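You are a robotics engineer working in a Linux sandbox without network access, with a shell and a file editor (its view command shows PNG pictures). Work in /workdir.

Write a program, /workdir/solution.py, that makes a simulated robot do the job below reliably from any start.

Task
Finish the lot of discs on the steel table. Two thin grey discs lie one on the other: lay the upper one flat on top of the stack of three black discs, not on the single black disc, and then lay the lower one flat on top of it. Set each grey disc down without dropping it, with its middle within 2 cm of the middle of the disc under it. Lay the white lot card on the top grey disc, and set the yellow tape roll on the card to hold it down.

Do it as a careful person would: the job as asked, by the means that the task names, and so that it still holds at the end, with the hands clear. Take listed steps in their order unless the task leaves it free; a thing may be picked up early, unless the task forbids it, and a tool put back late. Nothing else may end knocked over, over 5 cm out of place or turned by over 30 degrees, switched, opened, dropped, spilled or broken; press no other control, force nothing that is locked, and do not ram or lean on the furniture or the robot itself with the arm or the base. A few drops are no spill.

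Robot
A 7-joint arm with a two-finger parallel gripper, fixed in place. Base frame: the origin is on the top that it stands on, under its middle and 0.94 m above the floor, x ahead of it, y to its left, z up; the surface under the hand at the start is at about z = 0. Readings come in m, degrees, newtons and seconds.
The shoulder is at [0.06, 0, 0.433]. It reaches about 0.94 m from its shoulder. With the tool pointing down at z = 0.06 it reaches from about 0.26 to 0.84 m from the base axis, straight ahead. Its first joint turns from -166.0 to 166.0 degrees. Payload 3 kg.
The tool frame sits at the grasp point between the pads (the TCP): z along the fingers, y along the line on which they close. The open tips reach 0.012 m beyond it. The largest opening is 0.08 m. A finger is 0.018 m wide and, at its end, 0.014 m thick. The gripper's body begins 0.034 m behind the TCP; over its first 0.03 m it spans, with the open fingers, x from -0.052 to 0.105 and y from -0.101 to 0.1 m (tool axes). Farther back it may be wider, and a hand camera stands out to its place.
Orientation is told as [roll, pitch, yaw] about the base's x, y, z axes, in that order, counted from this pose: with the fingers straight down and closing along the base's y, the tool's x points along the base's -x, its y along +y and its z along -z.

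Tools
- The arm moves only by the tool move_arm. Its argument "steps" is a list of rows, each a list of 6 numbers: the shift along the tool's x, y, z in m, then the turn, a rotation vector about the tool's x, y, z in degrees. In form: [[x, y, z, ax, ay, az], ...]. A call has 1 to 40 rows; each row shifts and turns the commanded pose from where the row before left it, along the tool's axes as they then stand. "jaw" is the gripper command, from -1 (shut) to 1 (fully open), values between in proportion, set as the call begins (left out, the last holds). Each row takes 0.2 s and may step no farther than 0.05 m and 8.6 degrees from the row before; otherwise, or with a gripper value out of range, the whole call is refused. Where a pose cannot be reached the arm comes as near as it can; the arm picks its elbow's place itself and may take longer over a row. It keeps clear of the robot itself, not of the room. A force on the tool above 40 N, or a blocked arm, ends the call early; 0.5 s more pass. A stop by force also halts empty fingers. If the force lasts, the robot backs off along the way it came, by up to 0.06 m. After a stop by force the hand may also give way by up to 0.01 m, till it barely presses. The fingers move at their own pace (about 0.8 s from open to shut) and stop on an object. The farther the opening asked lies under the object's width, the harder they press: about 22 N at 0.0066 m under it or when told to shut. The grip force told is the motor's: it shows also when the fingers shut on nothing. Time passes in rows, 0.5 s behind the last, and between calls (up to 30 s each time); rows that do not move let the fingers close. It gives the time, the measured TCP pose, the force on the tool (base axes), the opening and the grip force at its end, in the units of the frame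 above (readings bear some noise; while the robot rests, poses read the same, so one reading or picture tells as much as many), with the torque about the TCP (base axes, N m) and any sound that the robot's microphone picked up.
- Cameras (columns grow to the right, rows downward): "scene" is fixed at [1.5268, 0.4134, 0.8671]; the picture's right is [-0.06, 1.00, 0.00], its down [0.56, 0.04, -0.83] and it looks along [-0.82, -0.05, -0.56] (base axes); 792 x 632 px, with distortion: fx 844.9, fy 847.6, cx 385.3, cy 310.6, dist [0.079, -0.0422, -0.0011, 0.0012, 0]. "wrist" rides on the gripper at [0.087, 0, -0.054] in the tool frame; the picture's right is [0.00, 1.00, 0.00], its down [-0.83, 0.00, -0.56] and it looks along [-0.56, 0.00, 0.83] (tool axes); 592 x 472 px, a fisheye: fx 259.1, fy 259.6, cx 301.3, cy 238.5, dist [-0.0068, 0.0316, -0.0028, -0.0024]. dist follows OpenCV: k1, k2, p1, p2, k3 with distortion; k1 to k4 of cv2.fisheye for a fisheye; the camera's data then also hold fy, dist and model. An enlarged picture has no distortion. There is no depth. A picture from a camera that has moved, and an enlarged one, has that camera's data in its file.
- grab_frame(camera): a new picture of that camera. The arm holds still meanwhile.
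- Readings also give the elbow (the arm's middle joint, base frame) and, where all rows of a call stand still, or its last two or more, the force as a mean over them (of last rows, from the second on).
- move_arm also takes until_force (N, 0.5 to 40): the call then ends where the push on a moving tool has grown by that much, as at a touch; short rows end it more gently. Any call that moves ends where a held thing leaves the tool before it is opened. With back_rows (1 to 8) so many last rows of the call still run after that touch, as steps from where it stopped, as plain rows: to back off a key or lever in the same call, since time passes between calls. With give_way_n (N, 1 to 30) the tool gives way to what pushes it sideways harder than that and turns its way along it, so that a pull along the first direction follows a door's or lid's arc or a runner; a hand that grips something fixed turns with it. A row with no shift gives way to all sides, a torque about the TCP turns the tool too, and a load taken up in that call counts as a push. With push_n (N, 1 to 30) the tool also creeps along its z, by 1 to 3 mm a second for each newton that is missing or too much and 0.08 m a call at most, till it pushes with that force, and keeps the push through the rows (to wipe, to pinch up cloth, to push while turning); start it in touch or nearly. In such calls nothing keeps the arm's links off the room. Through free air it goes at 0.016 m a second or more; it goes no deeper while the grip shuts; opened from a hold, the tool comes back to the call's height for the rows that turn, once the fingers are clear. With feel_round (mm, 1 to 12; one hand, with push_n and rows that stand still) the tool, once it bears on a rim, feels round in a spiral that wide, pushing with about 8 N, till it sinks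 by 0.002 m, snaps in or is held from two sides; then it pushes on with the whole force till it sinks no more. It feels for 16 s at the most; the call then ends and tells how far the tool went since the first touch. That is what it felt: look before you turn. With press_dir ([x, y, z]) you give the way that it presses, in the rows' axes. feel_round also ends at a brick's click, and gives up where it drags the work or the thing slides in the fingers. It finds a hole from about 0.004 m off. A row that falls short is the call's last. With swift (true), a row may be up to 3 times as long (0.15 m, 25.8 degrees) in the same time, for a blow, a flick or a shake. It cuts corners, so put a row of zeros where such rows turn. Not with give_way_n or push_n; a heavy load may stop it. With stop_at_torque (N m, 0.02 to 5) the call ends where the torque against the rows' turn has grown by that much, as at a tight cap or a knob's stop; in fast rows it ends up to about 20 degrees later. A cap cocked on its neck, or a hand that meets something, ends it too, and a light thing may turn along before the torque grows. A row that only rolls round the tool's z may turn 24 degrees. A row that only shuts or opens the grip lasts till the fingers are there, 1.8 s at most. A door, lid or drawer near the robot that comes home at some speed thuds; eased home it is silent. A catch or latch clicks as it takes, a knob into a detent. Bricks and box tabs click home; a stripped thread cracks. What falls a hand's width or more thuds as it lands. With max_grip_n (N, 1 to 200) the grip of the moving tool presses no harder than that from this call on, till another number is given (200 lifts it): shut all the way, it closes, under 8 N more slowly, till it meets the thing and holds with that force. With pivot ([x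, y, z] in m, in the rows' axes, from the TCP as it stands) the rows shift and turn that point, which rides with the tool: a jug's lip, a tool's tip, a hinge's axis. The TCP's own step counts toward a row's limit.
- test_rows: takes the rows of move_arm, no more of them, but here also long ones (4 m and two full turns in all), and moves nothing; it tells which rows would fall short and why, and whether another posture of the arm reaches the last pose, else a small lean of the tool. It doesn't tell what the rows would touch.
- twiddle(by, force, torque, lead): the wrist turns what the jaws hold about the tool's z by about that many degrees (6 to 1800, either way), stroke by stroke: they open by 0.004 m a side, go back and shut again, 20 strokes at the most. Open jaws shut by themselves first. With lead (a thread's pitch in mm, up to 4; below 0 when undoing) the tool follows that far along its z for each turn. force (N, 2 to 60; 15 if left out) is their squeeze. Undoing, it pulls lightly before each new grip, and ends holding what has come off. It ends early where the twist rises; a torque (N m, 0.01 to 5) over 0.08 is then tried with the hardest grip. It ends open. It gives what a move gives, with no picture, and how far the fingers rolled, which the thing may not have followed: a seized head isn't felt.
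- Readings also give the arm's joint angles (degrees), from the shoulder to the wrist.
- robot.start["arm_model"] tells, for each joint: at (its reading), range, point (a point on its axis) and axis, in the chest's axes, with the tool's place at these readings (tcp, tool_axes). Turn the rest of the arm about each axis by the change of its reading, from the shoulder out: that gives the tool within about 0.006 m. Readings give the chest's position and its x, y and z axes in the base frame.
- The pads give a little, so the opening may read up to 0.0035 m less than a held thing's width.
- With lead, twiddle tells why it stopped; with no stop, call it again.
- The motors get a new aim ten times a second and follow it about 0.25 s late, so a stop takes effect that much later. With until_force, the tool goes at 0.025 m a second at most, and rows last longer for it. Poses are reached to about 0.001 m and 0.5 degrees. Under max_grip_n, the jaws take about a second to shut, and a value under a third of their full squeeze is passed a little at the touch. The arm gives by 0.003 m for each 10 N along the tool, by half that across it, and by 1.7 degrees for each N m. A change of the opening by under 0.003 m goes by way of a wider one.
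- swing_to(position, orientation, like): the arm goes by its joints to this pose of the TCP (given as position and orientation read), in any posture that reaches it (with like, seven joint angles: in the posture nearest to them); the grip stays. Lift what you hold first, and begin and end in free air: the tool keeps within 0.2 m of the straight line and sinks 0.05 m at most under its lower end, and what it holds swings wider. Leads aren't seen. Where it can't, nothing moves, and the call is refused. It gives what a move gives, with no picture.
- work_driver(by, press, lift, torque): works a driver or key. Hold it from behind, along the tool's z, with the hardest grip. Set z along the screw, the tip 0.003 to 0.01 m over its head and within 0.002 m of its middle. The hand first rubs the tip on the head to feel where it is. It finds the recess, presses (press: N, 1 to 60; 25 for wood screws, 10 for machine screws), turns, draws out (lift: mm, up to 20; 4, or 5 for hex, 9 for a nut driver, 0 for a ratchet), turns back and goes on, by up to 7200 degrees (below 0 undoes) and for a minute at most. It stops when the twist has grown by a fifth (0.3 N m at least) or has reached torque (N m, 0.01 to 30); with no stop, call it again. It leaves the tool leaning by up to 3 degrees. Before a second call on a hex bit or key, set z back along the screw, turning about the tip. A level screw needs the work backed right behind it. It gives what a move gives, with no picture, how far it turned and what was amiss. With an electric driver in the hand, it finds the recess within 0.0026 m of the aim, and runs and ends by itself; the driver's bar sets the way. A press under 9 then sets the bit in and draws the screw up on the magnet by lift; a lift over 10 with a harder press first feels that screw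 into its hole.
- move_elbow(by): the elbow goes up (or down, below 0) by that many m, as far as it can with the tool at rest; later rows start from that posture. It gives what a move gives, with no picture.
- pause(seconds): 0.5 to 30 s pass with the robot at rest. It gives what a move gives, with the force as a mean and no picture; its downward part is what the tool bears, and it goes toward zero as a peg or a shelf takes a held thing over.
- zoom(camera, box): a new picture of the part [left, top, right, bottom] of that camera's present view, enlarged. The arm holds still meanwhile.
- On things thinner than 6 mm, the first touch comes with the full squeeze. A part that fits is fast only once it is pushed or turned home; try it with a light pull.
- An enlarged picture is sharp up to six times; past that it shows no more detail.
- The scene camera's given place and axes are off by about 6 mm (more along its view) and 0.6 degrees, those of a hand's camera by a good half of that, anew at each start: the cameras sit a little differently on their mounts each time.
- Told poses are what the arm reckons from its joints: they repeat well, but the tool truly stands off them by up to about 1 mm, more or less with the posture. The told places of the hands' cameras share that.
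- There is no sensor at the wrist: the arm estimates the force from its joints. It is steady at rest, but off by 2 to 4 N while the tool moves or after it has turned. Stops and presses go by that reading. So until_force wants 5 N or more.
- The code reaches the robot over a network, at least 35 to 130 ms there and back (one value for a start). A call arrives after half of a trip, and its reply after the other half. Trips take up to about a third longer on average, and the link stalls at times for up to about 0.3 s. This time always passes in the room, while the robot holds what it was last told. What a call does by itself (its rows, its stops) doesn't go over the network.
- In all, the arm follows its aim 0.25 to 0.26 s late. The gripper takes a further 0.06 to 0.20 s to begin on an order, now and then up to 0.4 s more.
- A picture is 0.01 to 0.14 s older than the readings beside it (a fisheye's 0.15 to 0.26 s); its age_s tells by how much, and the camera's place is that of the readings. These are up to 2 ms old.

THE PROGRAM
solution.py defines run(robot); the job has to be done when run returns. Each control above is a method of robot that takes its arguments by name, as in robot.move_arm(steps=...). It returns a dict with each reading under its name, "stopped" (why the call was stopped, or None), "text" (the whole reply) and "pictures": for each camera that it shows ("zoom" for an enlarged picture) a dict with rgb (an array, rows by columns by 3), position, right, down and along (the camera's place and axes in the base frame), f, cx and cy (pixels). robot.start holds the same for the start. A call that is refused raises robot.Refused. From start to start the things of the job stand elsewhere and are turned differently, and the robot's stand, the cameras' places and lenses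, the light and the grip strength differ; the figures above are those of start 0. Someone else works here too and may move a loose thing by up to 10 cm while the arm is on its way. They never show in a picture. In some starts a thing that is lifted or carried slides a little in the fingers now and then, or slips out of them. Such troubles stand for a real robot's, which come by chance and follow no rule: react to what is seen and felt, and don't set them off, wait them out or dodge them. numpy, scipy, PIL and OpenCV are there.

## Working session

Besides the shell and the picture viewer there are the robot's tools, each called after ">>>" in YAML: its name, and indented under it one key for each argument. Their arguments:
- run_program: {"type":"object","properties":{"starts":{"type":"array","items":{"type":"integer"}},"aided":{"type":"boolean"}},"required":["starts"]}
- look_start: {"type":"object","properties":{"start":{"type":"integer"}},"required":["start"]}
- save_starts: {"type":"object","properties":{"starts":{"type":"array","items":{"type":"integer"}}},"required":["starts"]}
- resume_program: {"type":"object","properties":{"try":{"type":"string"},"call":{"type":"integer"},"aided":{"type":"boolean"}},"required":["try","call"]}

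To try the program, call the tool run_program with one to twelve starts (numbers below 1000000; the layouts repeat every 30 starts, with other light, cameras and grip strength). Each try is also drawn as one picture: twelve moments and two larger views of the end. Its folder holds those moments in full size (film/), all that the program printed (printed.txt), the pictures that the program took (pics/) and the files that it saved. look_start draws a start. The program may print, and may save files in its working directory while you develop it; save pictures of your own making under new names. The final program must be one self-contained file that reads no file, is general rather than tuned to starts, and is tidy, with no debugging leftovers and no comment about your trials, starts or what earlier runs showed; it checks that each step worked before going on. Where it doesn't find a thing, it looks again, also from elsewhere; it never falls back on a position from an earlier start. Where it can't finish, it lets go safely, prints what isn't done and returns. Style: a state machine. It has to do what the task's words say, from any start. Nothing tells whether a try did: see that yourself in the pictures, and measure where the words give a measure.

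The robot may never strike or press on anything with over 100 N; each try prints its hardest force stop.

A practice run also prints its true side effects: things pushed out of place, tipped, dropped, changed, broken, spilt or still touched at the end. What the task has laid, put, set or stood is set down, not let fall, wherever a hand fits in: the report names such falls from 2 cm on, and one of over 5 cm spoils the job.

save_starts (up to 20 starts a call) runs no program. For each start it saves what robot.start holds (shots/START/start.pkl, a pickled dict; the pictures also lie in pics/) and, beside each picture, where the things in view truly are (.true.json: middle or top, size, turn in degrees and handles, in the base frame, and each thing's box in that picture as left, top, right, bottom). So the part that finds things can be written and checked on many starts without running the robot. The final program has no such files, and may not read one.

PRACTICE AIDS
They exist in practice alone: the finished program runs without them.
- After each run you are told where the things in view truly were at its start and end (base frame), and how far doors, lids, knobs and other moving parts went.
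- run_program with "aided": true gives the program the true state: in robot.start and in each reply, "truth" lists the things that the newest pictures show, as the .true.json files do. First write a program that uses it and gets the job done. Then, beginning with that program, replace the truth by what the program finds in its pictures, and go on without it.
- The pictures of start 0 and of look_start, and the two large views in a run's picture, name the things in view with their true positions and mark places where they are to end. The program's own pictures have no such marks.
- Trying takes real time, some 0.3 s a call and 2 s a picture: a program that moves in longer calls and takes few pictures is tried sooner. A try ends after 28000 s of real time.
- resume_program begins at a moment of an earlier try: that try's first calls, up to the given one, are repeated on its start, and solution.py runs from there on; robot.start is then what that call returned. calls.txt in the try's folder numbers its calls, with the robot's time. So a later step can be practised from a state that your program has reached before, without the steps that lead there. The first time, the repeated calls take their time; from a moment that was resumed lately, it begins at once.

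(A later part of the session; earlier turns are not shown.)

>>> run_program:
  starts: [2,3,5,6,7,9,10,15]
  aided: true

```text
start 2: the program ran to its end; ended at 112 s after 63 calls; force stops 0; side effects: index card was let fall 2 cm into its place; picture: runs/006_start2/film.png
truly, at the start (base frame, m): thin grey disc middle [0.254, 0.283, 0.02], turned -135.0 degrees; black disc middle [0.711, 0.287, 0.05], turned -125.0 degrees; thin grey disc middle [0.29, 0.233, 0.007], turned -135.0 degrees; index card middle [0.528, 0.516, 0.001], turned -100.0 degrees; tape roll middle [0.366, 0.502, 0.02], turned -36.0 degrees
truly, at the end (base frame, m): thin grey disc middle [0.254, 0.283, 0.02], turned -135.0 degrees; black disc middle [0.711, 0.287, 0.05], turned -125.0 degrees; thin grey disc middle [0.29, 0.233, 0.007], turned -135.0 degrees; index card middle [0.694, 0.28, 0.061], turned -157.0 degrees; tape roll middle [0.693, 0.279, 0.082], turned 19.0 degrees; black disc middle [0.711, 0.284, 0.03], turned -125.0 degrees; black disc middle [0.708, 0.288, 0.01], turned -127.0 degrees; air valve middle [0.714, 0.007, 0.023], turned -115.0 degrees; black disc middle [0.969, 0.036, 0.01], turned -105.0 degrees; marker quill middle [0.491, -0.074, 0.223], slid to -0.0 (shut 0.0, open 0.055)
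truly, parts that move: marker quill slides from 0 (shut) to 55 (open) mm: -0 at the start, -0 to -0 on the way, -0 at the end
694, 0.28, 0.061], -157.0, 0), ('tape r', [0.366, 0.502, 0.02], -36.0, 0), ('black ', [0.711, 0.284, 0.03], -125.0, 0), ('black ', [0.708, 0.288, 0.01], -127.0, 0)]
go [0.366 0.502 0.065] t 92.8 [0.3669, 0.5017, 0.0655] [-0.1, 0.0, -31.9] F [4.1, -1.7, 3.8] op 0.0799 g 0.1 q3 -14.6  []
   T [('thin g', [0.254, 0.283, 0.02], -135.0, 0), ('black ', [0.711, 0.287, 0.05], -125.0, 0), ('thin g', [0.29, 0.233, 0.007], -135.0, 0), ('index ', [0.694, 0.28, 0.061], -157.0, 0), ('tape r', [0.366, 0.502, 0.02], -36.0, 0), ('black ', [0.708, 0.288, 0.01], -127.0, 0), ('black ', [0.711, 0.284, 0.03], -125.0, 0)]
go [0.366 0.502 0.033] t 94.9 [0.366, 0.5018, 0.033] [-0.1, 0.1, -31.8] F [-0.9, 1.3, 0.9] op 0.0799 g 0.1 q3 -12.7  []
jaw 0.0000 t 96.4 [0.366, 0.502, 0.0332] [0.0, 0.0, -31.9] F [-0.8, 1.2, 0.6] op 0.067 g 34.0 q3 -12.7  []
go [0.366 0.502 0.134] t 99.2 [0.3653, 0.502, 0.1341] [-0.1, 0.1, -31.8] F [-1.3, -0.1, -2.9] op 0.067 g 33.7 q3 -18.2  []
   T [('thin g', [0.254, 0.283, 0.02], -135.0, 0), ('black ', [0.711, 0.287, 0.05], -125.0, 0), ('thin g', [0.29, 0.233, 0.007], -135.0, 0), ('index ', [0.694, 0.28, 0.061], -157.0, 0), ('tape r', [0.366, 0.502, 0.121], -36.0, 0), ('black ', [0.711, 0.284, 0.03], -125.0, 0), ('black ', [0.708, 0.288, 0.01], -127.0, 0)]
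go [0.6927 0.2789 0.134 ] t 105.3 [0.6936, 0.2799, 0.1337] [-0.1, -0.1, 23.9] F [-3.9, -0.2, -3.0] op 0.067 g 33.9 q3 -10.9  []
   T [('thin g', [0.254, 0.283, 0.02], -135.0, 0), ('black ', [0.711, 0.287, 0.05], -125.0, 0), ('thin g', [0.29, 0.233, 0.007], -135.0, 0), ('index ', [0.694, 0.28, 0.061], -157.0, 0), ('tape r', [0.694, 0.279, 0.12], 19.0, 0), ('black ', [0.711, 0.284, 0.03], -125.0, 0), ('black ', [0.708, 0.288, 0.01], -127.0, 0), ('black ', [0.969, 0.036, 0.01], -105.0, 0)]
go [0.6927 0.2789 0.114 ] t 110.0 [0.6923, 0.2787, 0.1138] [-0.1, -0.1, 23.8] F [-2.2, -1.4, -1.8] op 0.067 g 34.5 q3 -10.4  []
jaw 0.0800 t 111.0 [0.6924, 0.2788, 0.1139] [-0.1, -0.1, 23.8] F [-1.8, -1.3, -1.8] op 0.0799 g 0.1 q3 -10.4  []
go [0.6924 0.2788 0.1739] t 112.0 [0.6917, 0.2786, 0.174] [0.3, 0.3, 23.8] F [0.0, -0.1, -1.2] op 0.0799 g 0.0 q3 -11.1  []
   T [('thin g', [0.254, 0.283, 0.02], -135.0, 0), ('black ', [0.711, 0.287, 0.05], -125.0, 0), ('thin g', [0.29, 0.233, 0.007], -135.0, 0), ('index ', [0.694, 0.28, 0.061], -157.0, 0), ('tape r', [0.693, 0.279, 0.082], 19.0, 0), ('black ', [0.711, 0.284, 0.03], -125.0, 0), ('black ', [0.708, 0.288, 0.01], -127.0, 0), ('black ', [0.969, 0.036, 0.01], -105.0, 0)]

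start 3: the program ran to its end; ended at 111 s after 63 calls; force stops 0; side effects: none; picture: runs/006_start3/film.png
truly, at the start (base frame, m): thin grey disc middle [0.29, 0.318, 0.02], turned -135.0 degrees; black disc middle [0.746, 0.322, 0.05], turned -125.0 degrees; thin grey disc middle [0.325, 0.269, 0.007], turned -135.0 degrees; index card middle [0.447, 0.525, 0.001], turned -160.0 degrees; tape roll middle [0.516, 0.375, 0.02], turned -135.0 degrees
truly, at the end (base frame, m): thin grey disc middle [0.748, 0.323, 0.067], turned -155.0 degrees; black disc middle [0.746, 0.322, 0.05], turned -125.0 degrees; thin grey disc middle [0.743, 0.319, 0.08], turned -155.0 degrees; index card middle [0.729, 0.314, 0.087], turned -155.0 degrees; tape roll middle [0.728, 0.314, 0.108], turned -97.0 degrees; black disc middle [0.746, 0.319, 0.03], turned -125.0 degrees; black disc middle [0.744, 0.324, 0.01], turned -127.0 degrees; air valve middle [0.75, 0.043, 0.023], turned -115.0 degrees; black disc middle [1.004, 0.071, 0.01], turned -105.0 degrees; marker quill middle [0.527, -0.039, 0.223], slid to -0.0 (shut 0.0, open 0.055)
truly, parts that move: marker quill slides from 0 (shut) to 55 (open) mm: -0 at the start, -0 to -0 on the way, -0 at the end; marker head turns from -100 (shut) to 100 (open) degrees: 0 at the start, 0 to 0 on the way, 0 at the end
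125.0, 0), ('black ', [0.744, 0.324, 0.01], -127.0, 0)]
go [0.516 0.375 0.065] t 94.7 [0.515, 0.3747, 0.0641] [-0.3, 0.1, -12.9] F [-0.1, -1.2, -0.8] op 0.0799 g 0.1 q3 -18.0  []
   T [('thin g', [0.748, 0.323, 0.067], -155.0, 0), ('black ', [0.746, 0.322, 0.05], -125.0, 0), ('thin g', [0.743, 0.319, 0.08], -155.0, 0), ('index ', [0.729, 0.314, 0.087], -155.0, 0), ('tape r', [0.516, 0.375, 0.02], -135.0, 0), ('black ', [0.746, 0.319, 0.03], -125.0, 0), ('black ', [0.744, 0.324, 0.01], -127.0, 0)]
go [0.516 0.375 0.033] t 96.8 [0.5163, 0.3755, 0.0335] [-0.3, 0.0, -12.9] F [-0.2, -0.3, 0.3] op 0.0799 g 0.0 q3 -16.0  []
jaw 0.0000 t 98.3 [0.5161, 0.3754, 0.0333] [-0.2, 0.5, -12.8] F [-0.7, 0.3, 0.4] op 0.0673 g 23.0 q3 -15.8  []
go [0.516  0.375  0.1345] t 101.1 [0.5151, 0.3743, 0.1348] [0.2, -0.2, -13.3] F [-1.2, -0.2, 0.2] op 0.0673 g 23.1 q3 -21.9  []
   T [('thin g', [0.748, 0.323, 0.067], -155.0, 0), ('black ', [0.746, 0.322, 0.05], -125.0, 0), ('thin g', [0.743, 0.319, 0.08], -155.0, 0), ('index ', [0.729, 0.314, 0.087], -155.0, 0), ('tape r', [0.515, 0.375, 0.122], -135.0, 1), ('black ', [0.746, 0.319, 0.03], -125.0, 0), ('black ', [0.744, 0.324, 0.01], -127.0, 0)]
go [0.7279 0.3135 0.1345] t 104.8 [0.7282, 0.3147, 0.1355] [-0.1, 0.0, 24.9] F [1.1, -0.8, 0.7] op 0.0673 g 23.7 q3 -15.2  []
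   T [('thin g', [0.748, 0.323, 0.067], -155.0, 0), ('black ', [0.746, 0.322, 0.05], -125.0, 0), ('thin g', [0.743, 0.319, 0.08], -155.0, 0), ('index ', [0.729, 0.314, 0.087], -155.0, 0), ('tape r', [0.728, 0.314, 0.122], -97.0, 0), ('black ', [0.746, 0.319, 0.03], -125.0, 0), ('black ', [0.744, 0.324, 0.01], -127.0, 0), ('black ', [1.004, 0.071, 0.01], -105.0, 0)]
go [0.7279 0.3135 0.1145] t 109.2 [0.7281, 0.3148, 0.1217] [-0.1, 0.1, 25.4] F [0.4, 0.2, 0.2] op 0.0673 g 23.2 q3 -14.7 stopped in row 18: the force on the tool changed by as much as was asked; the commanded po []
jaw 0.0800 t 110.2 [0.7281, 0.3148, 0.1216] [-0.1, 0.1, 25.4] F [0.9, 0.3, -0.1] op 0.0799 g 0.1 q3 -14.7  []
go [0.7281 0.3148 0.1816] t 111.2 [0.7275, 0.3145, 0.1817] [-0.1, 0.0, 25.4] F [0.2, 1.4, -1.7] op 0.0799 g 0.1 q3 -15.5  []
   T [('thin g', [0.748, 0.323, 0.067], -155.0, 0), ('black ', [0.746, 0.322, 0.05], -125.0, 0), ('thin g', [0.743, 0.319, 0.08], -155.0, 0), ('index ', [0.729, 0.314, 0.087], -155.0, 0), ('tape r', [0.728, 0.314, 0.108], -97.0, 0), ('black ', [0.746, 0.319, 0.03], -125.0, 0), ('black ', [0.744, 0.324, 0.01], -127.0, 0), ('black ', [1.004, 0.071, 0.01], -105.0, 0)]

start 5: the program ran to its end; ended at 109 s after 63 calls; force stops 0; side effects: none; picture: runs/006_start5/film.png
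truly, at the start (base frame, m): thin grey disc middle [0.29, 0.318, 0.02], turned -135.0 degrees; black disc middle [0.746, 0.322, 0.05], turned -125.0 degrees; thin grey disc middle [0.325, 0.269, 0.007], turned -135.0 degrees; index card middle [0.467, 0.611, 0.001], turned 32.0 degrees; tape roll middle [0.554, 0.456, 0.02], turned 137.0 degrees; marker quill middle [0.527, -0.039, 0.223], slid to -0.0 (shut 0.0, open 0.055)
truly, at the end (base frame, m): thin grey disc middle [0.742, 0.321, 0.067], turned -155.0 degrees; black disc middle [0.746, 0.322, 0.05], turned -125.0 degrees; thin grey disc middle [0.747, 0.322, 0.08], turned -155.0 degrees; index card middle [0.728, 0.312, 0.087], turned 25.0 degrees; tape roll middle [0.727, 0.314, 0.108], turned -162.0 degrees; black disc middle [0.746, 0.319, 0.03], turned -125.0 degrees; black disc middle [0.744, 0.324, 0.01], turned -127.0 degrees; air valve middle [0.75, 0.042, 0.023], turned -115.0 degrees; black disc middle [1.004, 0.071, 0.01], turned -105.0 degrees; marker quill middle [0.527, -0.039, 0.223], slid to -0.0 (shut 0.0, open 0.055)
truly, parts that move: marker quill slides from 0 (shut) to 55 (open) mm: -0 at the start, -0 to -0 on the way, -0 at the end; marker head turns from -100 (shut) to 100 (open) degrees: 0 at the start, 0 to 0 on the way, 0 at the end
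0.319, 0.03], -125.0, 0), ('black ', [0.744, 0.324, 0.01], -127.0, 0)]
go [0.554 0.456 0.065] t 92.6 [0.5535, 0.4564, 0.0642] [-0.3, 0.0, -34.7] F [-0.5, -1.1, 0.9] op 0.0802 g 0.1 q3 -10.9  []
   T [('thin g', [0.742, 0.321, 0.067], -155.0, 0), ('black ', [0.746, 0.322, 0.05], -125.0, 0), ('thin g', [0.747, 0.322, 0.08], -155.0, 0), ('index ', [0.728, 0.312, 0.087], 25.0, 0), ('tape r', [0.554, 0.456, 0.02], 137.0, 0), ('black ', [0.744, 0.324, 0.01], -127.0, 0), ('black ', [0.746, 0.319, 0.03], -125.0, 0)]
go [0.554 0.456 0.033] t 94.6 [0.554, 0.4561, 0.0328] [0.1, 0.3, -34.7] F [-2.1, 0.2, -0.3] op 0.0802 g 0.1 q3 -9.8  []
jaw 0.0000 t 96.3 [0.554, 0.4559, 0.0326] [0.1, 0.2, -34.7] F [-2.0, 0.7, -0.3] op 0.0673 g 26.4 q3 -9.8  []
go [0.554  0.456  0.1338] t 99.0 [0.5543, 0.4552, 0.1335] [-0.2, 0.1, -34.8] F [-0.9, -0.1, -1.6] op 0.0673 g 25.6 q3 -13.8  []
   T [('thin g', [0.742, 0.321, 0.067], -155.0, 0), ('black ', [0.746, 0.322, 0.05], -125.0, 0), ('thin g', [0.747, 0.322, 0.08], -155.0, 0), ('index ', [0.728, 0.312, 0.087], 25.0, 0), ('tape r', [0.554, 0.455, 0.121], 137.0, 0), ('black ', [0.746, 0.319, 0.03], -125.0, 0), ('black ', [0.744, 0.324, 0.01], -127.0, 0)]
go [0.7279 0.3135 0.1338] t 102.8 [0.7279, 0.3138, 0.1347] [-0.2, -0.3, 24.9] F [-0.8, 0.6, -2.0] op 0.0673 g 25.8 q3 -3.2  []
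   T [('thin g', [0.742, 0.321, 0.067], -155.0, 0), ('black ', [0.746, 0.322, 0.05], -125.0, 0), ('thin g', [0.747, 0.322, 0.08], -155.0, 0), ('index ', [0.728, 0.312, 0.087], 25.0, 0), ('tape r', [0.727, 0.313, 0.122], -163.0, 0), ('black ', [0.746, 0.319, 0.03], -125.0, 0), ('black ', [0.744, 0.324, 0.01], -127.0, 0), ('black ', [1.004, 0.071, 0.01], -105.0, 0)]
go [0.7279 0.3135 0.1138] t 106.9 [0.7278, 0.3148, 0.1213] [0.1, 0.1, 25.4] F [-0.7, 0.7, 0.5] op 0.0673 g 25.6 q3 -2.8 stopped in row 18: the force on the tool changed by as much as was asked; the commanded po []
jaw 0.0800 t 107.9 [0.7274, 0.3139, 0.1211] [0.1, 0.1, 25.4] F [-0.7, 0.2, 0.7] op 0.0802 g 0.0 q3 -2.8  []
go [0.7274 0.3139 0.1811] t 108.9 [0.7271, 0.3141, 0.1807] [0.1, -0.2, 24.9] F [-0.2, 1.0, -0.6] op 0.0802 g 0.1 q3 -2.9  []
   T [('thin g', [0.742, 0.321, 0.067], -155.0, 0), ('black ', [0.746, 0.322, 0.05], -125.0, 0), ('thin g', [0.747, 0.322, 0.08], -155.0, 0), ('index ', [0.728, 0.312, 0.087], 25.0, 0), ('tape r', [0.727, 0.314, 0.108], -162.0, 0), ('black ', [0.746, 0.319, 0.03], -125.0, 0), ('black ', [0.744, 0.324, 0.01], -127.0, 0), ('black ', [1.004, 0.071, 0.01], -105.0, 0)]

start 6: the program ran to its end; ended at 109 s after 63 calls; force stops 1, the hardest at 40 N; side effects: index card was let fall 2 cm into its place; picture: runs/006_start6/film.png
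truly, at the start (base frame, m): thin grey disc middle [0.254, 0.283, 0.02], turned -135.0 degrees; black disc middle [0.711, 0.287, 0.05], turned -125.0 degrees; thin grey disc middle [0.29, 0.233, 0.007], turned -135.0 degrees; index card middle [0.465, 0.567, 0.001], turned -109.0 degrees; tape roll middle [0.487, 0.408, 0.02], turned -40.0 degrees; black disc middle [0.711, 0.284, 0.03], turned -125.0 degrees; black disc middle [0.708, 0.288, 0.01], turned -127.0 degrees; marker quill middle [0.491, -0.074, 0.223], slid to -0.0 (shut 0.0, open 0.055); air valve middle [0.714, 0.007, 0.023], turned -115.0 degrees
truly, at the end (base frame, m): thin grey disc middle [0.254, 0.283, 0.02], turned -135.0 degrees; black disc middle [0.711, 0.287, 0.05], turned -125.0 degrees; thin grey disc middle [0.29, 0.233, 0.007], turned -135.0 degrees; index card middle [0.691, 0.28, 0.061], turned -157.0 degrees; tape roll middle [0.694, 0.28, 0.082], turned 12.0 degrees; black disc middle [0.711, 0.284, 0.03], turned -125.0 degrees; black disc middle [0.708, 0.288, 0.01], turned -127.0 degrees; air valve middle [0.714, 0.007, 0.023], turned -115.0 degrees; black disc middle [0.969, 0.036, 0.01], turned -105.0 degrees; marker quill middle [0.491, -0.074, 0.223], slid to -0.0 (shut 0.0, open 0.055)
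truly, parts that move: marker quill slides from 0 (shut) to 55 (open) mm: -0 at the start, -0 to -0 on the way, -0 at the end
hin g', [0.29, 0.233, 0.007], -135.0, 0), ('index ', [0.691, 0.28, 0.061], -157.0, 0), ('tape r', [0.487, 0.408, 0.02], -40.0, 0), ('black ', [0.711, 0.284, 0.03], -125.0, 0), ('black ', [0.708, 0.288, 0.01], -127.0, 0)]
go [0.487 0.408 0.065] t 91.9 [0.4873, 0.4069, 0.0649] [-0.1, 0.2, -28.2] F [-1.2, -1.8, -1.5] op 0.08 g 0.1 q3 -7.6  []
   T [('thin g', [0.254, 0.283, 0.02], -135.0, 0), ('black ', [0.711, 0.287, 0.05], -125.0, 0), ('thin g', [0.29, 0.233, 0.007], -135.0, 0), ('tape r', [0.487, 0.408, 0.02], -40.0, 0), ('black ', [0.708, 0.288, 0.01], -127.0, 0), ('black ', [0.711, 0.284, 0.03], -125.0, 0)]
go [0.487 0.408 0.033] t 94.0 [0.4875, 0.4081, 0.0327] [-0.3, -0.3, -28.2] F [0.1, -0.4, 0.1] op 0.08 g 0.0 q3 -7.1  []
jaw 0.0000 t 95.4 [0.4874, 0.4082, 0.0327] [0.3, -0.4, -28.3] F [1.1, -0.9, 0.3] op 0.0676 g 31.8 q3 -6.9  []
go [0.487  0.408  0.1337] t 98.2 [0.4866, 0.4081, 0.1337] [-0.1, 0.2, -28.3] F [0.7, 0.0, -2.4] op 0.0676 g 32.1 q3 -10.0  []
   T [('thin g', [0.254, 0.283, 0.02], -135.0, 0), ('black ', [0.711, 0.287, 0.05], -125.0, 0), ('thin g', [0.29, 0.233, 0.007], -135.0, 0), ('index ', [0.691, 0.28, 0.061], -157.0, 0), ('tape r', [0.486, 0.408, 0.121], -40.0, 1), ('black ', [0.711, 0.284, 0.03], -125.0, 0), ('black ', [0.708, 0.288, 0.01], -127.0, 0)]
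go [0.6927 0.2789 0.1337] t 102.2 [0.6927, 0.2796, 0.1332] [0.0, 0.4, 23.5] F [-0.2, 1.6, 0.3] op 0.0676 g 31.5 q3 -2.1  []
   T [('thin g', [0.254, 0.283, 0.02], -135.0, 0), ('black ', [0.711, 0.287, 0.05], -125.0, 0), ('thin g', [0.29, 0.233, 0.007], -135.0, 0), ('index ', [0.691, 0.28, 0.061], -157.0, 0), ('tape r', [0.693, 0.28, 0.121], 12.0, 1), ('black ', [0.711, 0.284, 0.03], -125.0, 0), ('black ', [0.708, 0.288, 0.01], -127.0, 0), ('black ', [0.969, 0.036, 0.01], -105.0, 0)]
go [0.6927 0.2789 0.1137] t 106.9 [0.6925, 0.2794, 0.1138] [-0.2, 0.0, 23.8] F [1.7, -0.5, 0.3] op 0.0676 g 31.8 q3 -2.1  []
jaw 0.0800 t 107.8 [0.6934, 0.2788, 0.1138] [-0.2, 0.0, 23.8] F [1.3, -0.7, 0.6] op 0.08 g 0.1 q3 -2.1  []
go [0.6934 0.2788 0.1738] t 108.8 [0.6918, 0.2788, 0.1732] [0.1, -0.1, 23.8] F [1.3, -0.5, 0.3] op 0.08 g 0.1 q3 -1.9  []
   T [('thin g', [0.254, 0.283, 0.02], -135.0, 0), ('black ', [0.711, 0.287, 0.05], -125.0, 0), ('thin g', [0.29, 0.233, 0.007], -135.0, 0), ('index ', [0.691, 0.28, 0.061], -157.0, 0), ('tape r', [0.694, 0.28, 0.082], 12.0, 0), ('black ', [0.711, 0.284, 0.03], -125.0, 0), ('black ', [0.708, 0.288, 0.01], -127.0, 0), ('black ', [0.969, 0.036, 0.01], -105.0, 0)]

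start 7: the program ran to its end; ended at 108 s after 63 calls; force stops 0; side effects: none; picture: runs/006_start7/film.png
truly, at the start (base frame, m): thin grey disc middle [0.29, 0.318, 0.02], turned -135.0 degrees; black disc middle [0.746, 0.322, 0.05], turned -125.0 degrees; thin grey disc middle [0.325, 0.269, 0.007], turned -135.0 degrees; index card middle [0.544, 0.579, 0.001], turned -2.0 degrees; tape roll middle [0.503, 0.424, 0.02], turned -139.0 degrees; marker quill middle [0.527, -0.039, 0.223], slid to -0.0 (shut 0.0, open 0.055); marker head middle [0.437, -0.129, 0.304], turned to 0.0 degrees (shut -100.0, open 100.0)
truly, at the end (base frame, m): thin grey disc middle [0.748, 0.323, 0.067], turned -155.0 degrees; black disc middle [0.746, 0.322, 0.05], turned -125.0 degrees; thin grey disc middle [0.747, 0.322, 0.08], turned -155.0 degrees; index card middle [0.604, 0.601, 0.001], turned -2.0 degrees; tape roll middle [0.728, 0.314, 0.106], turned -91.0 degrees; black disc middle [0.746, 0.319, 0.03], turned -125.0 degrees; black disc middle [0.744, 0.324, 0.01], turned -127.0 degrees; air valve middle [0.75, 0.043, 0.023], turned -115.0 degrees; black disc middle [1.004, 0.071, 0.01], turned -105.0 degrees; marker quill middle [0.527, -0.039, 0.223], slid to -0.0 (shut 0.0, open 0.055)
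truly, parts that move: marker quill slides from 0 (shut) to 55 (open) mm: -0 at the start, -0 to -0 on the way, -0 at the end; marker head turns from -100 (shut) to 100 (open) degrees: 0 at the start, 0 to 0 on the way, 0 at the end
black ', [0.746, 0.319, 0.03], -125.0, 0), ('black ', [0.744, 0.324, 0.01], -127.0, 0)]
go [0.503 0.424 0.065] t 91.8 [0.5032, 0.4259, 0.0654] [0.3, 0.2, -22.5] F [0.0, -1.2, -0.2] op 0.0798 g 0.1 q3 -6.4  []
   T [('thin g', [0.748, 0.323, 0.067], -155.0, 0), ('black ', [0.746, 0.322, 0.05], -125.0, 0), ('thin g', [0.747, 0.322, 0.08], -155.0, 0), ('index ', [0.604, 0.601, 0.001], -2.0, 0), ('tape r', [0.503, 0.424, 0.02], -139.0, 0), ('black ', [0.744, 0.324, 0.01], -127.0, 0), ('black ', [0.746, 0.319, 0.03], -125.0, 0)]
go [0.503 0.424 0.033] t 93.8 [0.5026, 0.4229, 0.0328] [-0.1, 0.0, -22.9] F [-3.3, -1.4, 2.1] op 0.0798 g 0.0 q3 -6.1  []
jaw 0.0000 t 95.2 [0.5026, 0.423, 0.0329] [0.0, 0.0, -22.9] F [-3.5, -1.3, 1.7] op 0.0676 g 29.6 q3 -6.1  []
go [0.503  0.424  0.1338] t 98.0 [0.503, 0.4244, 0.1347] [-0.1, 0.0, -22.9] F [-2.1, -0.9, -0.9] op 0.0676 g 29.6 q3 -8.6  []
   T [('thin g', [0.748, 0.323, 0.067], -155.0, 0), ('black ', [0.746, 0.322, 0.05], -125.0, 0), ('thin g', [0.747, 0.322, 0.08], -155.0, 0), ('index ', [0.604, 0.601, 0.001], -2.0, 0), ('tape r', [0.503, 0.424, 0.122], -139.0, 0), ('black ', [0.746, 0.319, 0.03], -125.0, 0), ('black ', [0.744, 0.324, 0.01], -127.0, 0)]
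go [0.7279 0.3135 0.1338] t 102.0 [0.7287, 0.3143, 0.1328] [-0.1, 0.1, 25.1] F [-2.0, -0.9, -0.5] op 0.0676 g 30.5 q3 -1.2  []
   T [('thin g', [0.748, 0.323, 0.067], -155.0, 0), ('black ', [0.746, 0.322, 0.05], -125.0, 0), ('thin g', [0.747, 0.322, 0.08], -155.0, 0), ('index ', [0.604, 0.601, 0.001], -2.0, 0), ('tape r', [0.729, 0.314, 0.12], -92.0, 0), ('black ', [0.746, 0.319, 0.03], -125.0, 0), ('black ', [0.744, 0.324, 0.01], -127.0, 0), ('black ', [1.004, 0.071, 0.01], -105.0, 0)]
go [0.7279 0.3135 0.1138] t 106.0 [0.728, 0.314, 0.119] [-0.1, 0.1, 25.5] F [0.9, 1.4, 1.4] op 0.0676 g 29.6 q3 -1.1 stopped in row 17: the force on the tool changed by as much as was asked; the commanded po []
jaw 0.0800 t 107.0 [0.728, 0.314, 0.119] [-0.1, 0.1, 25.5] F [0.8, 0.7, 1.4] op 0.08 g 0.0 q3 -1.1  []
go [0.728 0.314 0.179] t 107.9 [0.7273, 0.3136, 0.1793] [0.2, -0.2, 25.0] F [0.9, 0.6, -1.2] op 0.08 g 0.0 q3 -1.0  []
   T [('thin g', [0.748, 0.323, 0.067], -155.0, 0), ('black ', [0.746, 0.322, 0.05], -125.0, 0), ('thin g', [0.747, 0.322, 0.08], -155.0, 0), ('index ', [0.604, 0.601, 0.001], -2.0, 0), ('tape r', [0.728, 0.314, 0.106], -91.0, 0), ('black ', [0.746, 0.319, 0.03], -125.0, 0), ('black ', [0.744, 0.324, 0.01], -127.0, 0), ('black ', [1.004, 0.071, 0.01], -105.0, 0)]

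start 9: the program ran to its end; ended at 111 s after 63 calls; force stops 0; side effects: none; picture: runs/006_start9/film.png
truly, at the start (base frame, m): thin grey disc middle [0.254, 0.283, 0.02], turned -135.0 degrees; black disc middle [0.711, 0.287, 0.05], turned -125.0 degrees; thin grey disc middle [0.29, 0.233, 0.007], turned -135.0 degrees; index card middle [0.403, 0.477, 0.001], turned -26.0 degrees; tape roll middle [0.481, 0.34, 0.02], turned -135.0 degrees
truly, at the end (base frame, m): thin grey disc middle [0.707, 0.285, 0.067], turned -156.0 degrees; black disc middle [0.711, 0.287, 0.05], turned -125.0 degrees; thin grey disc middle [0.29, 0.233, 0.007], turned -135.0 degrees; index card middle [0.692, 0.277, 0.074], turned 24.0 degrees; tape roll middle [0.692, 0.278, 0.095], turned -98.0 degrees; black disc middle [0.711, 0.284, 0.03], turned -125.0 degrees; black disc middle [0.708, 0.288, 0.01], turned -127.0 degrees; air valve middle [0.714, 0.007, 0.023], turned -115.0 degrees; black disc middle [0.969, 0.036, 0.01], turned -105.0 degrees; marker quill middle [0.491, -0.074, 0.223], slid to -0.0 (shut 0.0, open 0.055)
truly, parts that move: marker quill slides from 0 (shut) to 55 (open) mm: -0 at the start, -0 to -0 on the way, -0 at the end
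692, 0.277, 0.074], 24.0, 0), ('tape r', [0.483, 0.34, 0.02], -135.0, 0), ('black ', [0.711, 0.284, 0.03], -125.0, 0), ('black ', [0.708, 0.288, 0.01], -127.0, 0)]
go [0.483 0.34  0.065] t 94.1 [0.483, 0.3402, 0.0649] [-0.1, 0.3, -13.3] F [0.8, 0.2, 0.0] op 0.0801 g 0.1 q3 5.9  []
   T [('thin g', [0.707, 0.285, 0.067], -156.0, 0), ('black ', [0.711, 0.287, 0.05], -125.0, 0), ('thin g', [0.29, 0.233, 0.007], -135.0, 0), ('index ', [0.692, 0.277, 0.074], 24.0, 0), ('tape r', [0.483, 0.34, 0.02], -135.0, 0), ('black ', [0.711, 0.284, 0.03], -125.0, 0), ('black ', [0.708, 0.288, 0.01], -127.0, 0)]
go [0.483 0.34  0.033] t 96.1 [0.4827, 0.3402, 0.0332] [-0.1, 0.3, -12.8] F [-0.6, -0.1, 1.5] op 0.0801 g 0.0 q3 4.8  []
jaw 0.0000 t 97.8 [0.4829, 0.3401, 0.0331] [0.2, -0.1, -13.0] F [-0.5, 0.4, 0.2] op 0.0673 g 22.4 q3 4.4  []
go [0.483  0.34   0.1342] t 100.5 [0.4828, 0.3399, 0.134] [-0.2, 0.1, -12.9] F [-0.9, 0.7, -0.9] op 0.0673 g 21.8 q3 7.8  []
   T [('thin g', [0.707, 0.285, 0.067], -156.0, 0), ('black ', [0.711, 0.287, 0.05], -125.0, 0), ('thin g', [0.29, 0.233, 0.007], -135.0, 0), ('index ', [0.692, 0.277, 0.074], 24.0, 0), ('tape r', [0.483, 0.339, 0.121], -135.0, 0), ('black ', [0.711, 0.284, 0.03], -125.0, 0), ('black ', [0.708, 0.288, 0.01], -127.0, 0)]
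go [0.6927 0.2789 0.1342] t 104.1 [0.6933, 0.2788, 0.1335] [0.0, -0.1, 23.5] F [-1.0, 0.3, -0.5] op 0.0673 g 22.1 q3 14.8  []
   T [('thin g', [0.707, 0.285, 0.067], -156.0, 0), ('black ', [0.711, 0.287, 0.05], -125.0, 0), ('thin g', [0.29, 0.233, 0.007], -135.0, 0), ('index ', [0.692, 0.277, 0.074], 24.0, 0), ('tape r', [0.693, 0.278, 0.12], -98.0, 0), ('black ', [0.711, 0.284, 0.03], -125.0, 0), ('black ', [0.708, 0.288, 0.01], -127.0, 0), ('black ', [0.969, 0.036, 0.01], -105.0, 0)]
go [0.6927 0.2789 0.1142] t 108.7 [0.6923, 0.2789, 0.1142] [0.0, -0.1, 24.0] F [-0.6, -0.9, -0.8] op 0.0673 g 21.8 q3 14.3  []
jaw 0.0800 t 109.7 [0.6923, 0.2789, 0.1142] [0.0, -0.1, 24.0] F [-0.7, -0.8, -0.1] op 0.0801 g 0.1 q3 14.3  []
go [0.6923 0.2789 0.1742] t 110.6 [0.6926, 0.2791, 0.1739] [0.0, -0.1, 24.0] F [-0.4, -0.6, -1.0] op 0.0801 g 0.0 q3 15.7  []
   T [('thin g', [0.707, 0.285, 0.067], -156.0, 0), ('black ', [0.711, 0.287, 0.05], -125.0, 0), ('thin g', [0.29, 0.233, 0.007], -135.0, 0), ('index ', [0.692, 0.277, 0.074], 24.0, 0), ('tape r', [0.692, 0.278, 0.095], -98.0, 0), ('black ', [0.711, 0.284, 0.03], -125.0, 0), ('black ', [0.708, 0.288, 0.01], -127.0, 0), ('black ', [0.969, 0.036, 0.01], -105.0, 0)]

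start 10: the program ran to its end; ended at 115 s after 63 calls; force stops 0; side effects: none; picture: runs/006_start10/film.png
truly, at the start (base frame, m): thin grey disc middle [0.325, 0.354, 0.02], turned -135.0 degrees; black disc middle [0.781, 0.357, 0.05], turned -125.0 degrees; thin grey disc middle [0.361, 0.304, 0.007], turned -135.0 degrees; index card middle [0.515, 0.61, 0.001], turned 82.0 degrees; tape roll middle [0.566, 0.497, 0.02], turned -136.0 degrees; marker quill middle [0.562, -0.003, 0.223], slid to -0.0 (shut 0.0, open 0.055); marker head middle [0.472, -0.093, 0.304], turned to 0.0 degrees (shut -100.0, open 100.0); black disc middle [0.782, 0.355, 0.03], turned -125.0 degrees; black disc middle [0.779, 0.359, 0.01], turned -127.0 degrees
truly, at the end (base frame, m): thin grey disc middle [0.784, 0.357, 0.067], turned -154.0 degrees; black disc middle [0.781, 0.357, 0.05], turned -125.0 degrees; thin grey disc middle [0.782, 0.359, 0.08], turned -154.0 degrees; index card middle [0.762, 0.348, 0.087], turned 27.0 degrees; tape roll middle [0.764, 0.348, 0.108], turned -76.0 degrees; black disc middle [0.782, 0.355, 0.03], turned -125.0 degrees; black disc middle [0.779, 0.359, 0.01], turned -127.0 degrees; air valve middle [0.785, 0.078, 0.023], turned -115.0 degrees; black disc middle [1.039, 0.106, 0.01], turned -105.0 degrees; marker quill middle [0.562, -0.003, 0.223], slid to -0.0 (shut 0.0, open 0.055)
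truly, parts that move: marker quill slides from 0 (shut) to 55 (open) mm: -0 at the start, -0 to -0 on the way, -0 at the end; marker head turns from -100 (shut) to 100 (open) degrees: 0 at the start, 0 to 0 on the way, 0 at the end
('black ', [0.782, 0.355, 0.03], -125.0, 0), ('black ', [0.779, 0.359, 0.01], -127.0, 0)]
go [0.566 0.497 0.065] t 97.6 [0.5658, 0.4979, 0.0651] [-0.2, 0.0, -32.7] F [-1.1, 1.1, -0.1] op 0.0799 g 0.1 q3 -8.4  []
   T [('thin g', [0.784, 0.357, 0.067], -154.0, 0), ('black ', [0.781, 0.357, 0.05], -125.0, 0), ('thin g', [0.782, 0.359, 0.08], -154.0, 0), ('index ', [0.762, 0.348, 0.087], 27.0, 0), ('tape r', [0.566, 0.497, 0.02], -136.0, 0), ('black ', [0.779, 0.359, 0.01], -127.0, 0), ('black ', [0.782, 0.355, 0.03], -125.0, 0)]
go [0.566 0.497 0.033] t 99.9 [0.5652, 0.497, 0.0323] [0.0, 0.2, -33.0] F [-0.3, 0.1, 2.5] op 0.0799 g 0.1 q3 -7.7  []
jaw 0.0000 t 101.4 [0.5661, 0.4963, 0.0327] [0.2, 0.3, -33.3] F [0.0, 0.6, 1.7] op 0.066 g 24.9 q3 -7.7  []
go [0.566  0.497  0.1333] t 104.3 [0.5649, 0.4977, 0.1317] [-0.1, -0.2, -33.3] F [1.1, 0.6, -0.6] op 0.066 g 25.0 q3 -9.4  []
   T [('thin g', [0.784, 0.357, 0.067], -154.0, 0), ('black ', [0.781, 0.357, 0.05], -125.0, 0), ('thin g', [0.782, 0.359, 0.08], -154.0, 0), ('index ', [0.762, 0.348, 0.087], 27.0, 0), ('tape r', [0.565, 0.498, 0.119], -136.0, 1), ('black ', [0.782, 0.355, 0.03], -125.0, 0), ('black ', [0.779, 0.359, 0.01], -127.0, 0)]
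go [0.7631 0.3481 0.1333] t 108.7 [0.7638, 0.3484, 0.1332] [-0.1, 0.0, 26.3] F [0.2, 0.3, -1.1] op 0.066 g 24.2 q3 0.6  []
   T [('thin g', [0.784, 0.357, 0.067], -154.0, 0), ('black ', [0.781, 0.357, 0.05], -125.0, 0), ('thin g', [0.782, 0.359, 0.08], -154.0, 0), ('index ', [0.762, 0.348, 0.087], 27.0, 0), ('tape r', [0.764, 0.348, 0.121], -77.0, 0), ('black ', [0.782, 0.355, 0.03], -125.0, 0), ('black ', [0.779, 0.359, 0.01], -127.0, 0), ('black ', [1.039, 0.106, 0.01], -105.0, 0)]
go [0.7631 0.3481 0.1133] t 112.8 [0.764, 0.3485, 0.121] [0.0, 0.0, 26.3] F [0.2, 0.0, 1.7] op 0.066 g 24.9 q3 0.6 stopped in row 17: the force on the tool changed by as much as was asked; the commanded po []
jaw 0.0800 t 114.0 [0.764, 0.3485, 0.1209] [0.0, 0.0, 26.8] F [0.2, 0.1, 1.6] op 0.0799 g 0.0 q3 0.7  []
go [0.764  0.3485 0.1809] t 115.1 [0.7634, 0.3484, 0.1805] [-0.1, 0.1, 26.3] F [0.2, -0.3, 0.7] op 0.0799 g 0.1 q3 0.7  []
   T [('thin g', [0.784, 0.357, 0.067], -154.0, 0), ('black ', [0.781, 0.357, 0.05], -125.0, 0), ('thin g', [0.782, 0.359, 0.08], -154.0, 0), ('index ', [0.762, 0.348, 0.087], 27.0, 0), ('tape r', [0.764, 0.348, 0.108], -76.0, 0), ('black ', [0.782, 0.355, 0.03], -125.0, 0), ('black ', [0.779, 0.359, 0.01], -127.0, 0), ('black ', [1.039, 0.106, 0.01], -105.0, 0)]

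start 15: the program ran to its end; ended at 113 s after 63 calls; force stops 0; side effects: none; picture: runs/006_start15/film.png
truly, at the start (base frame, m): thin grey disc middle [0.254, 0.283, 0.02], turned -135.0 degrees; black disc middle [0.711, 0.287, 0.05], turned -125.0 degrees; thin grey disc middle [0.29, 0.233, 0.007], turned -135.0 degrees; index card middle [0.49, 0.61, 0.001], turned 112.0 degrees; tape roll middle [0.476, 0.38, 0.02], turned -37.0 degrees; marker quill middle [0.491, -0.074, 0.223], slid to -0.0 (shut 0.0, open 0.055); marker head middle [0.402, -0.164, 0.304], turned to 0.0 degrees (shut -100.0, open 100.0); air valve middle [0.714, 0.007, 0.023], turned -115.0 degrees; black disc middle [0.711, 0.284, 0.03], turned -125.0 degrees; black disc middle [0.708, 0.288, 0.01], turned -127.0 degrees
truly, at the end (base frame, m): thin grey disc middle [0.708, 0.286, 0.067], turned -156.0 degrees; black disc middle [0.711, 0.287, 0.05], turned -125.0 degrees; thin grey disc middle [0.711, 0.287, 0.08], turned -156.0 degrees; index card middle [0.694, 0.279, 0.087], turned 24.0 degrees; tape roll middle [0.693, 0.28, 0.108], turned 9.0 degrees; black disc middle [0.711, 0.284, 0.03], turned -125.0 degrees; black disc middle [0.708, 0.288, 0.01], turned -127.0 degrees; air valve middle [0.714, 0.007, 0.023], turned -115.0 degrees; black disc middle [0.969, 0.036, 0.01], turned -105.0 degrees; marker quill middle [0.491, -0.074, 0.223], slid to -0.0 (shut 0.0, open 0.055)
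truly, parts that move: marker quill slides from 0 (shut) to 55 (open) mm: -0 at the start, -0 to -0 on the way, -0 at the end; marker head turns from -100 (shut) to 100 (open) degrees: 0 at the start, 0 to 0 on the way, 0 at the end
ack ', [0.711, 0.284, 0.03], -125.0, 0), ('black ', [0.708, 0.288, 0.01], -127.0, 0)]
go [0.476 0.38  0.065] t 96.7 [0.4768, 0.3793, 0.0643] [-0.1, 0.1, -21.2] F [-0.5, -0.6, -0.8] op 0.08 g 0.0 q3 119.6  []
   T [('thin g', [0.708, 0.286, 0.067], -156.0, 0), ('black ', [0.711, 0.287, 0.05], -125.0, 0), ('thin g', [0.711, 0.287, 0.08], -156.0, 0), ('index ', [0.694, 0.279, 0.087], 24.0, 0), ('tape r', [0.476, 0.38, 0.02], -37.0, 0), ('black ', [0.708, 0.288, 0.01], -127.0, 0), ('black ', [0.711, 0.284, 0.03], -125.0, 0)]
go [0.476 0.38  0.033] t 98.7 [0.4765, 0.3804, 0.033] [-0.1, 0.1, -21.8] F [0.8, -0.2, 1.9] op 0.08 g 0.1 q3 121.9  []
jaw 0.0000 t 100.3 [0.4763, 0.3809, 0.0329] [0.0, 0.0, -21.8] F [0.4, -0.7, 1.1] op 0.0675 g 31.5 q3 121.9  []
go [0.476 0.38  0.134] t 103.1 [0.4757, 0.3794, 0.1342] [0.0, 0.0, -21.8] F [2.4, 0.6, -0.8] op 0.0675 g 31.3 q3 112.5  []
   T [('thin g', [0.708, 0.286, 0.067], -156.0, 0), ('black ', [0.711, 0.287, 0.05], -125.0, 0), ('thin g', [0.711, 0.287, 0.08], -156.0, 0), ('index ', [0.694, 0.279, 0.087], 24.0, 0), ('tape r', [0.475, 0.38, 0.121], -37.0, 0), ('black ', [0.711, 0.284, 0.03], -125.0, 0), ('black ', [0.708, 0.288, 0.01], -127.0, 0)]
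go [0.6927 0.2789 0.134 ] t 107.0 [0.6932, 0.2798, 0.1348] [-0.2, 0.0, 23.9] F [1.1, -0.6, -0.1] op 0.0675 g 31.6 q3 114.3  []
   T [('thin g', [0.708, 0.286, 0.067], -156.0, 0), ('black ', [0.711, 0.287, 0.05], -125.0, 0), ('thin g', [0.711, 0.287, 0.08], -156.0, 0), ('index ', [0.694, 0.279, 0.087], 24.0, 0), ('tape r', [0.693, 0.279, 0.122], 9.0, 0), ('black ', [0.711, 0.284, 0.03], -125.0, 0), ('black ', [0.708, 0.288, 0.01], -127.0, 0), ('black ', [0.969, 0.036, 0.01], -105.0, 0)]
go [0.6927 0.2789 0.114 ] t 111.0 [0.6932, 0.2803, 0.1213] [-0.1, 0.1, 24.0] F [1.1, -1.1, 2.8] op 0.0675 g 32.7 q3 115.3 stopped in row 17: the force on the tool changed by as much as was asked; the commanded po []
jaw 0.0800 t 112.0 [0.6932, 0.2804, 0.1212] [-0.1, 0.1, 24.0] F [1.2, -1.0, 2.2] op 0.08 g 0.1 q3 115.3  []
go [0.6932 0.2804 0.1812] t 113.0 [0.6922, 0.2799, 0.1806] [0.3, 0.0, 23.5] F [1.4, -0.7, 0.0] op 0.08 g 0.0 q3 111.6  []
   T [('thin g', [0.708, 0.286, 0.067], -156.0, 0), ('black ', [0.711, 0.287, 0.05], -125.0, 0), ('thin g', [0.711, 0.287, 0.08], -156.0, 0), ('index ', [0.694, 0.279, 0.087], 24.0, 0), ('tape r', [0.693, 0.28, 0.108], 9.0, 0), ('black ', [0.711, 0.284, 0.03], -125.0, 0), ('black ', [0.708, 0.288, 0.01], -127.0, 0), ('black ', [0.969, 0.036, 0.01], -105.0, 0)]
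```

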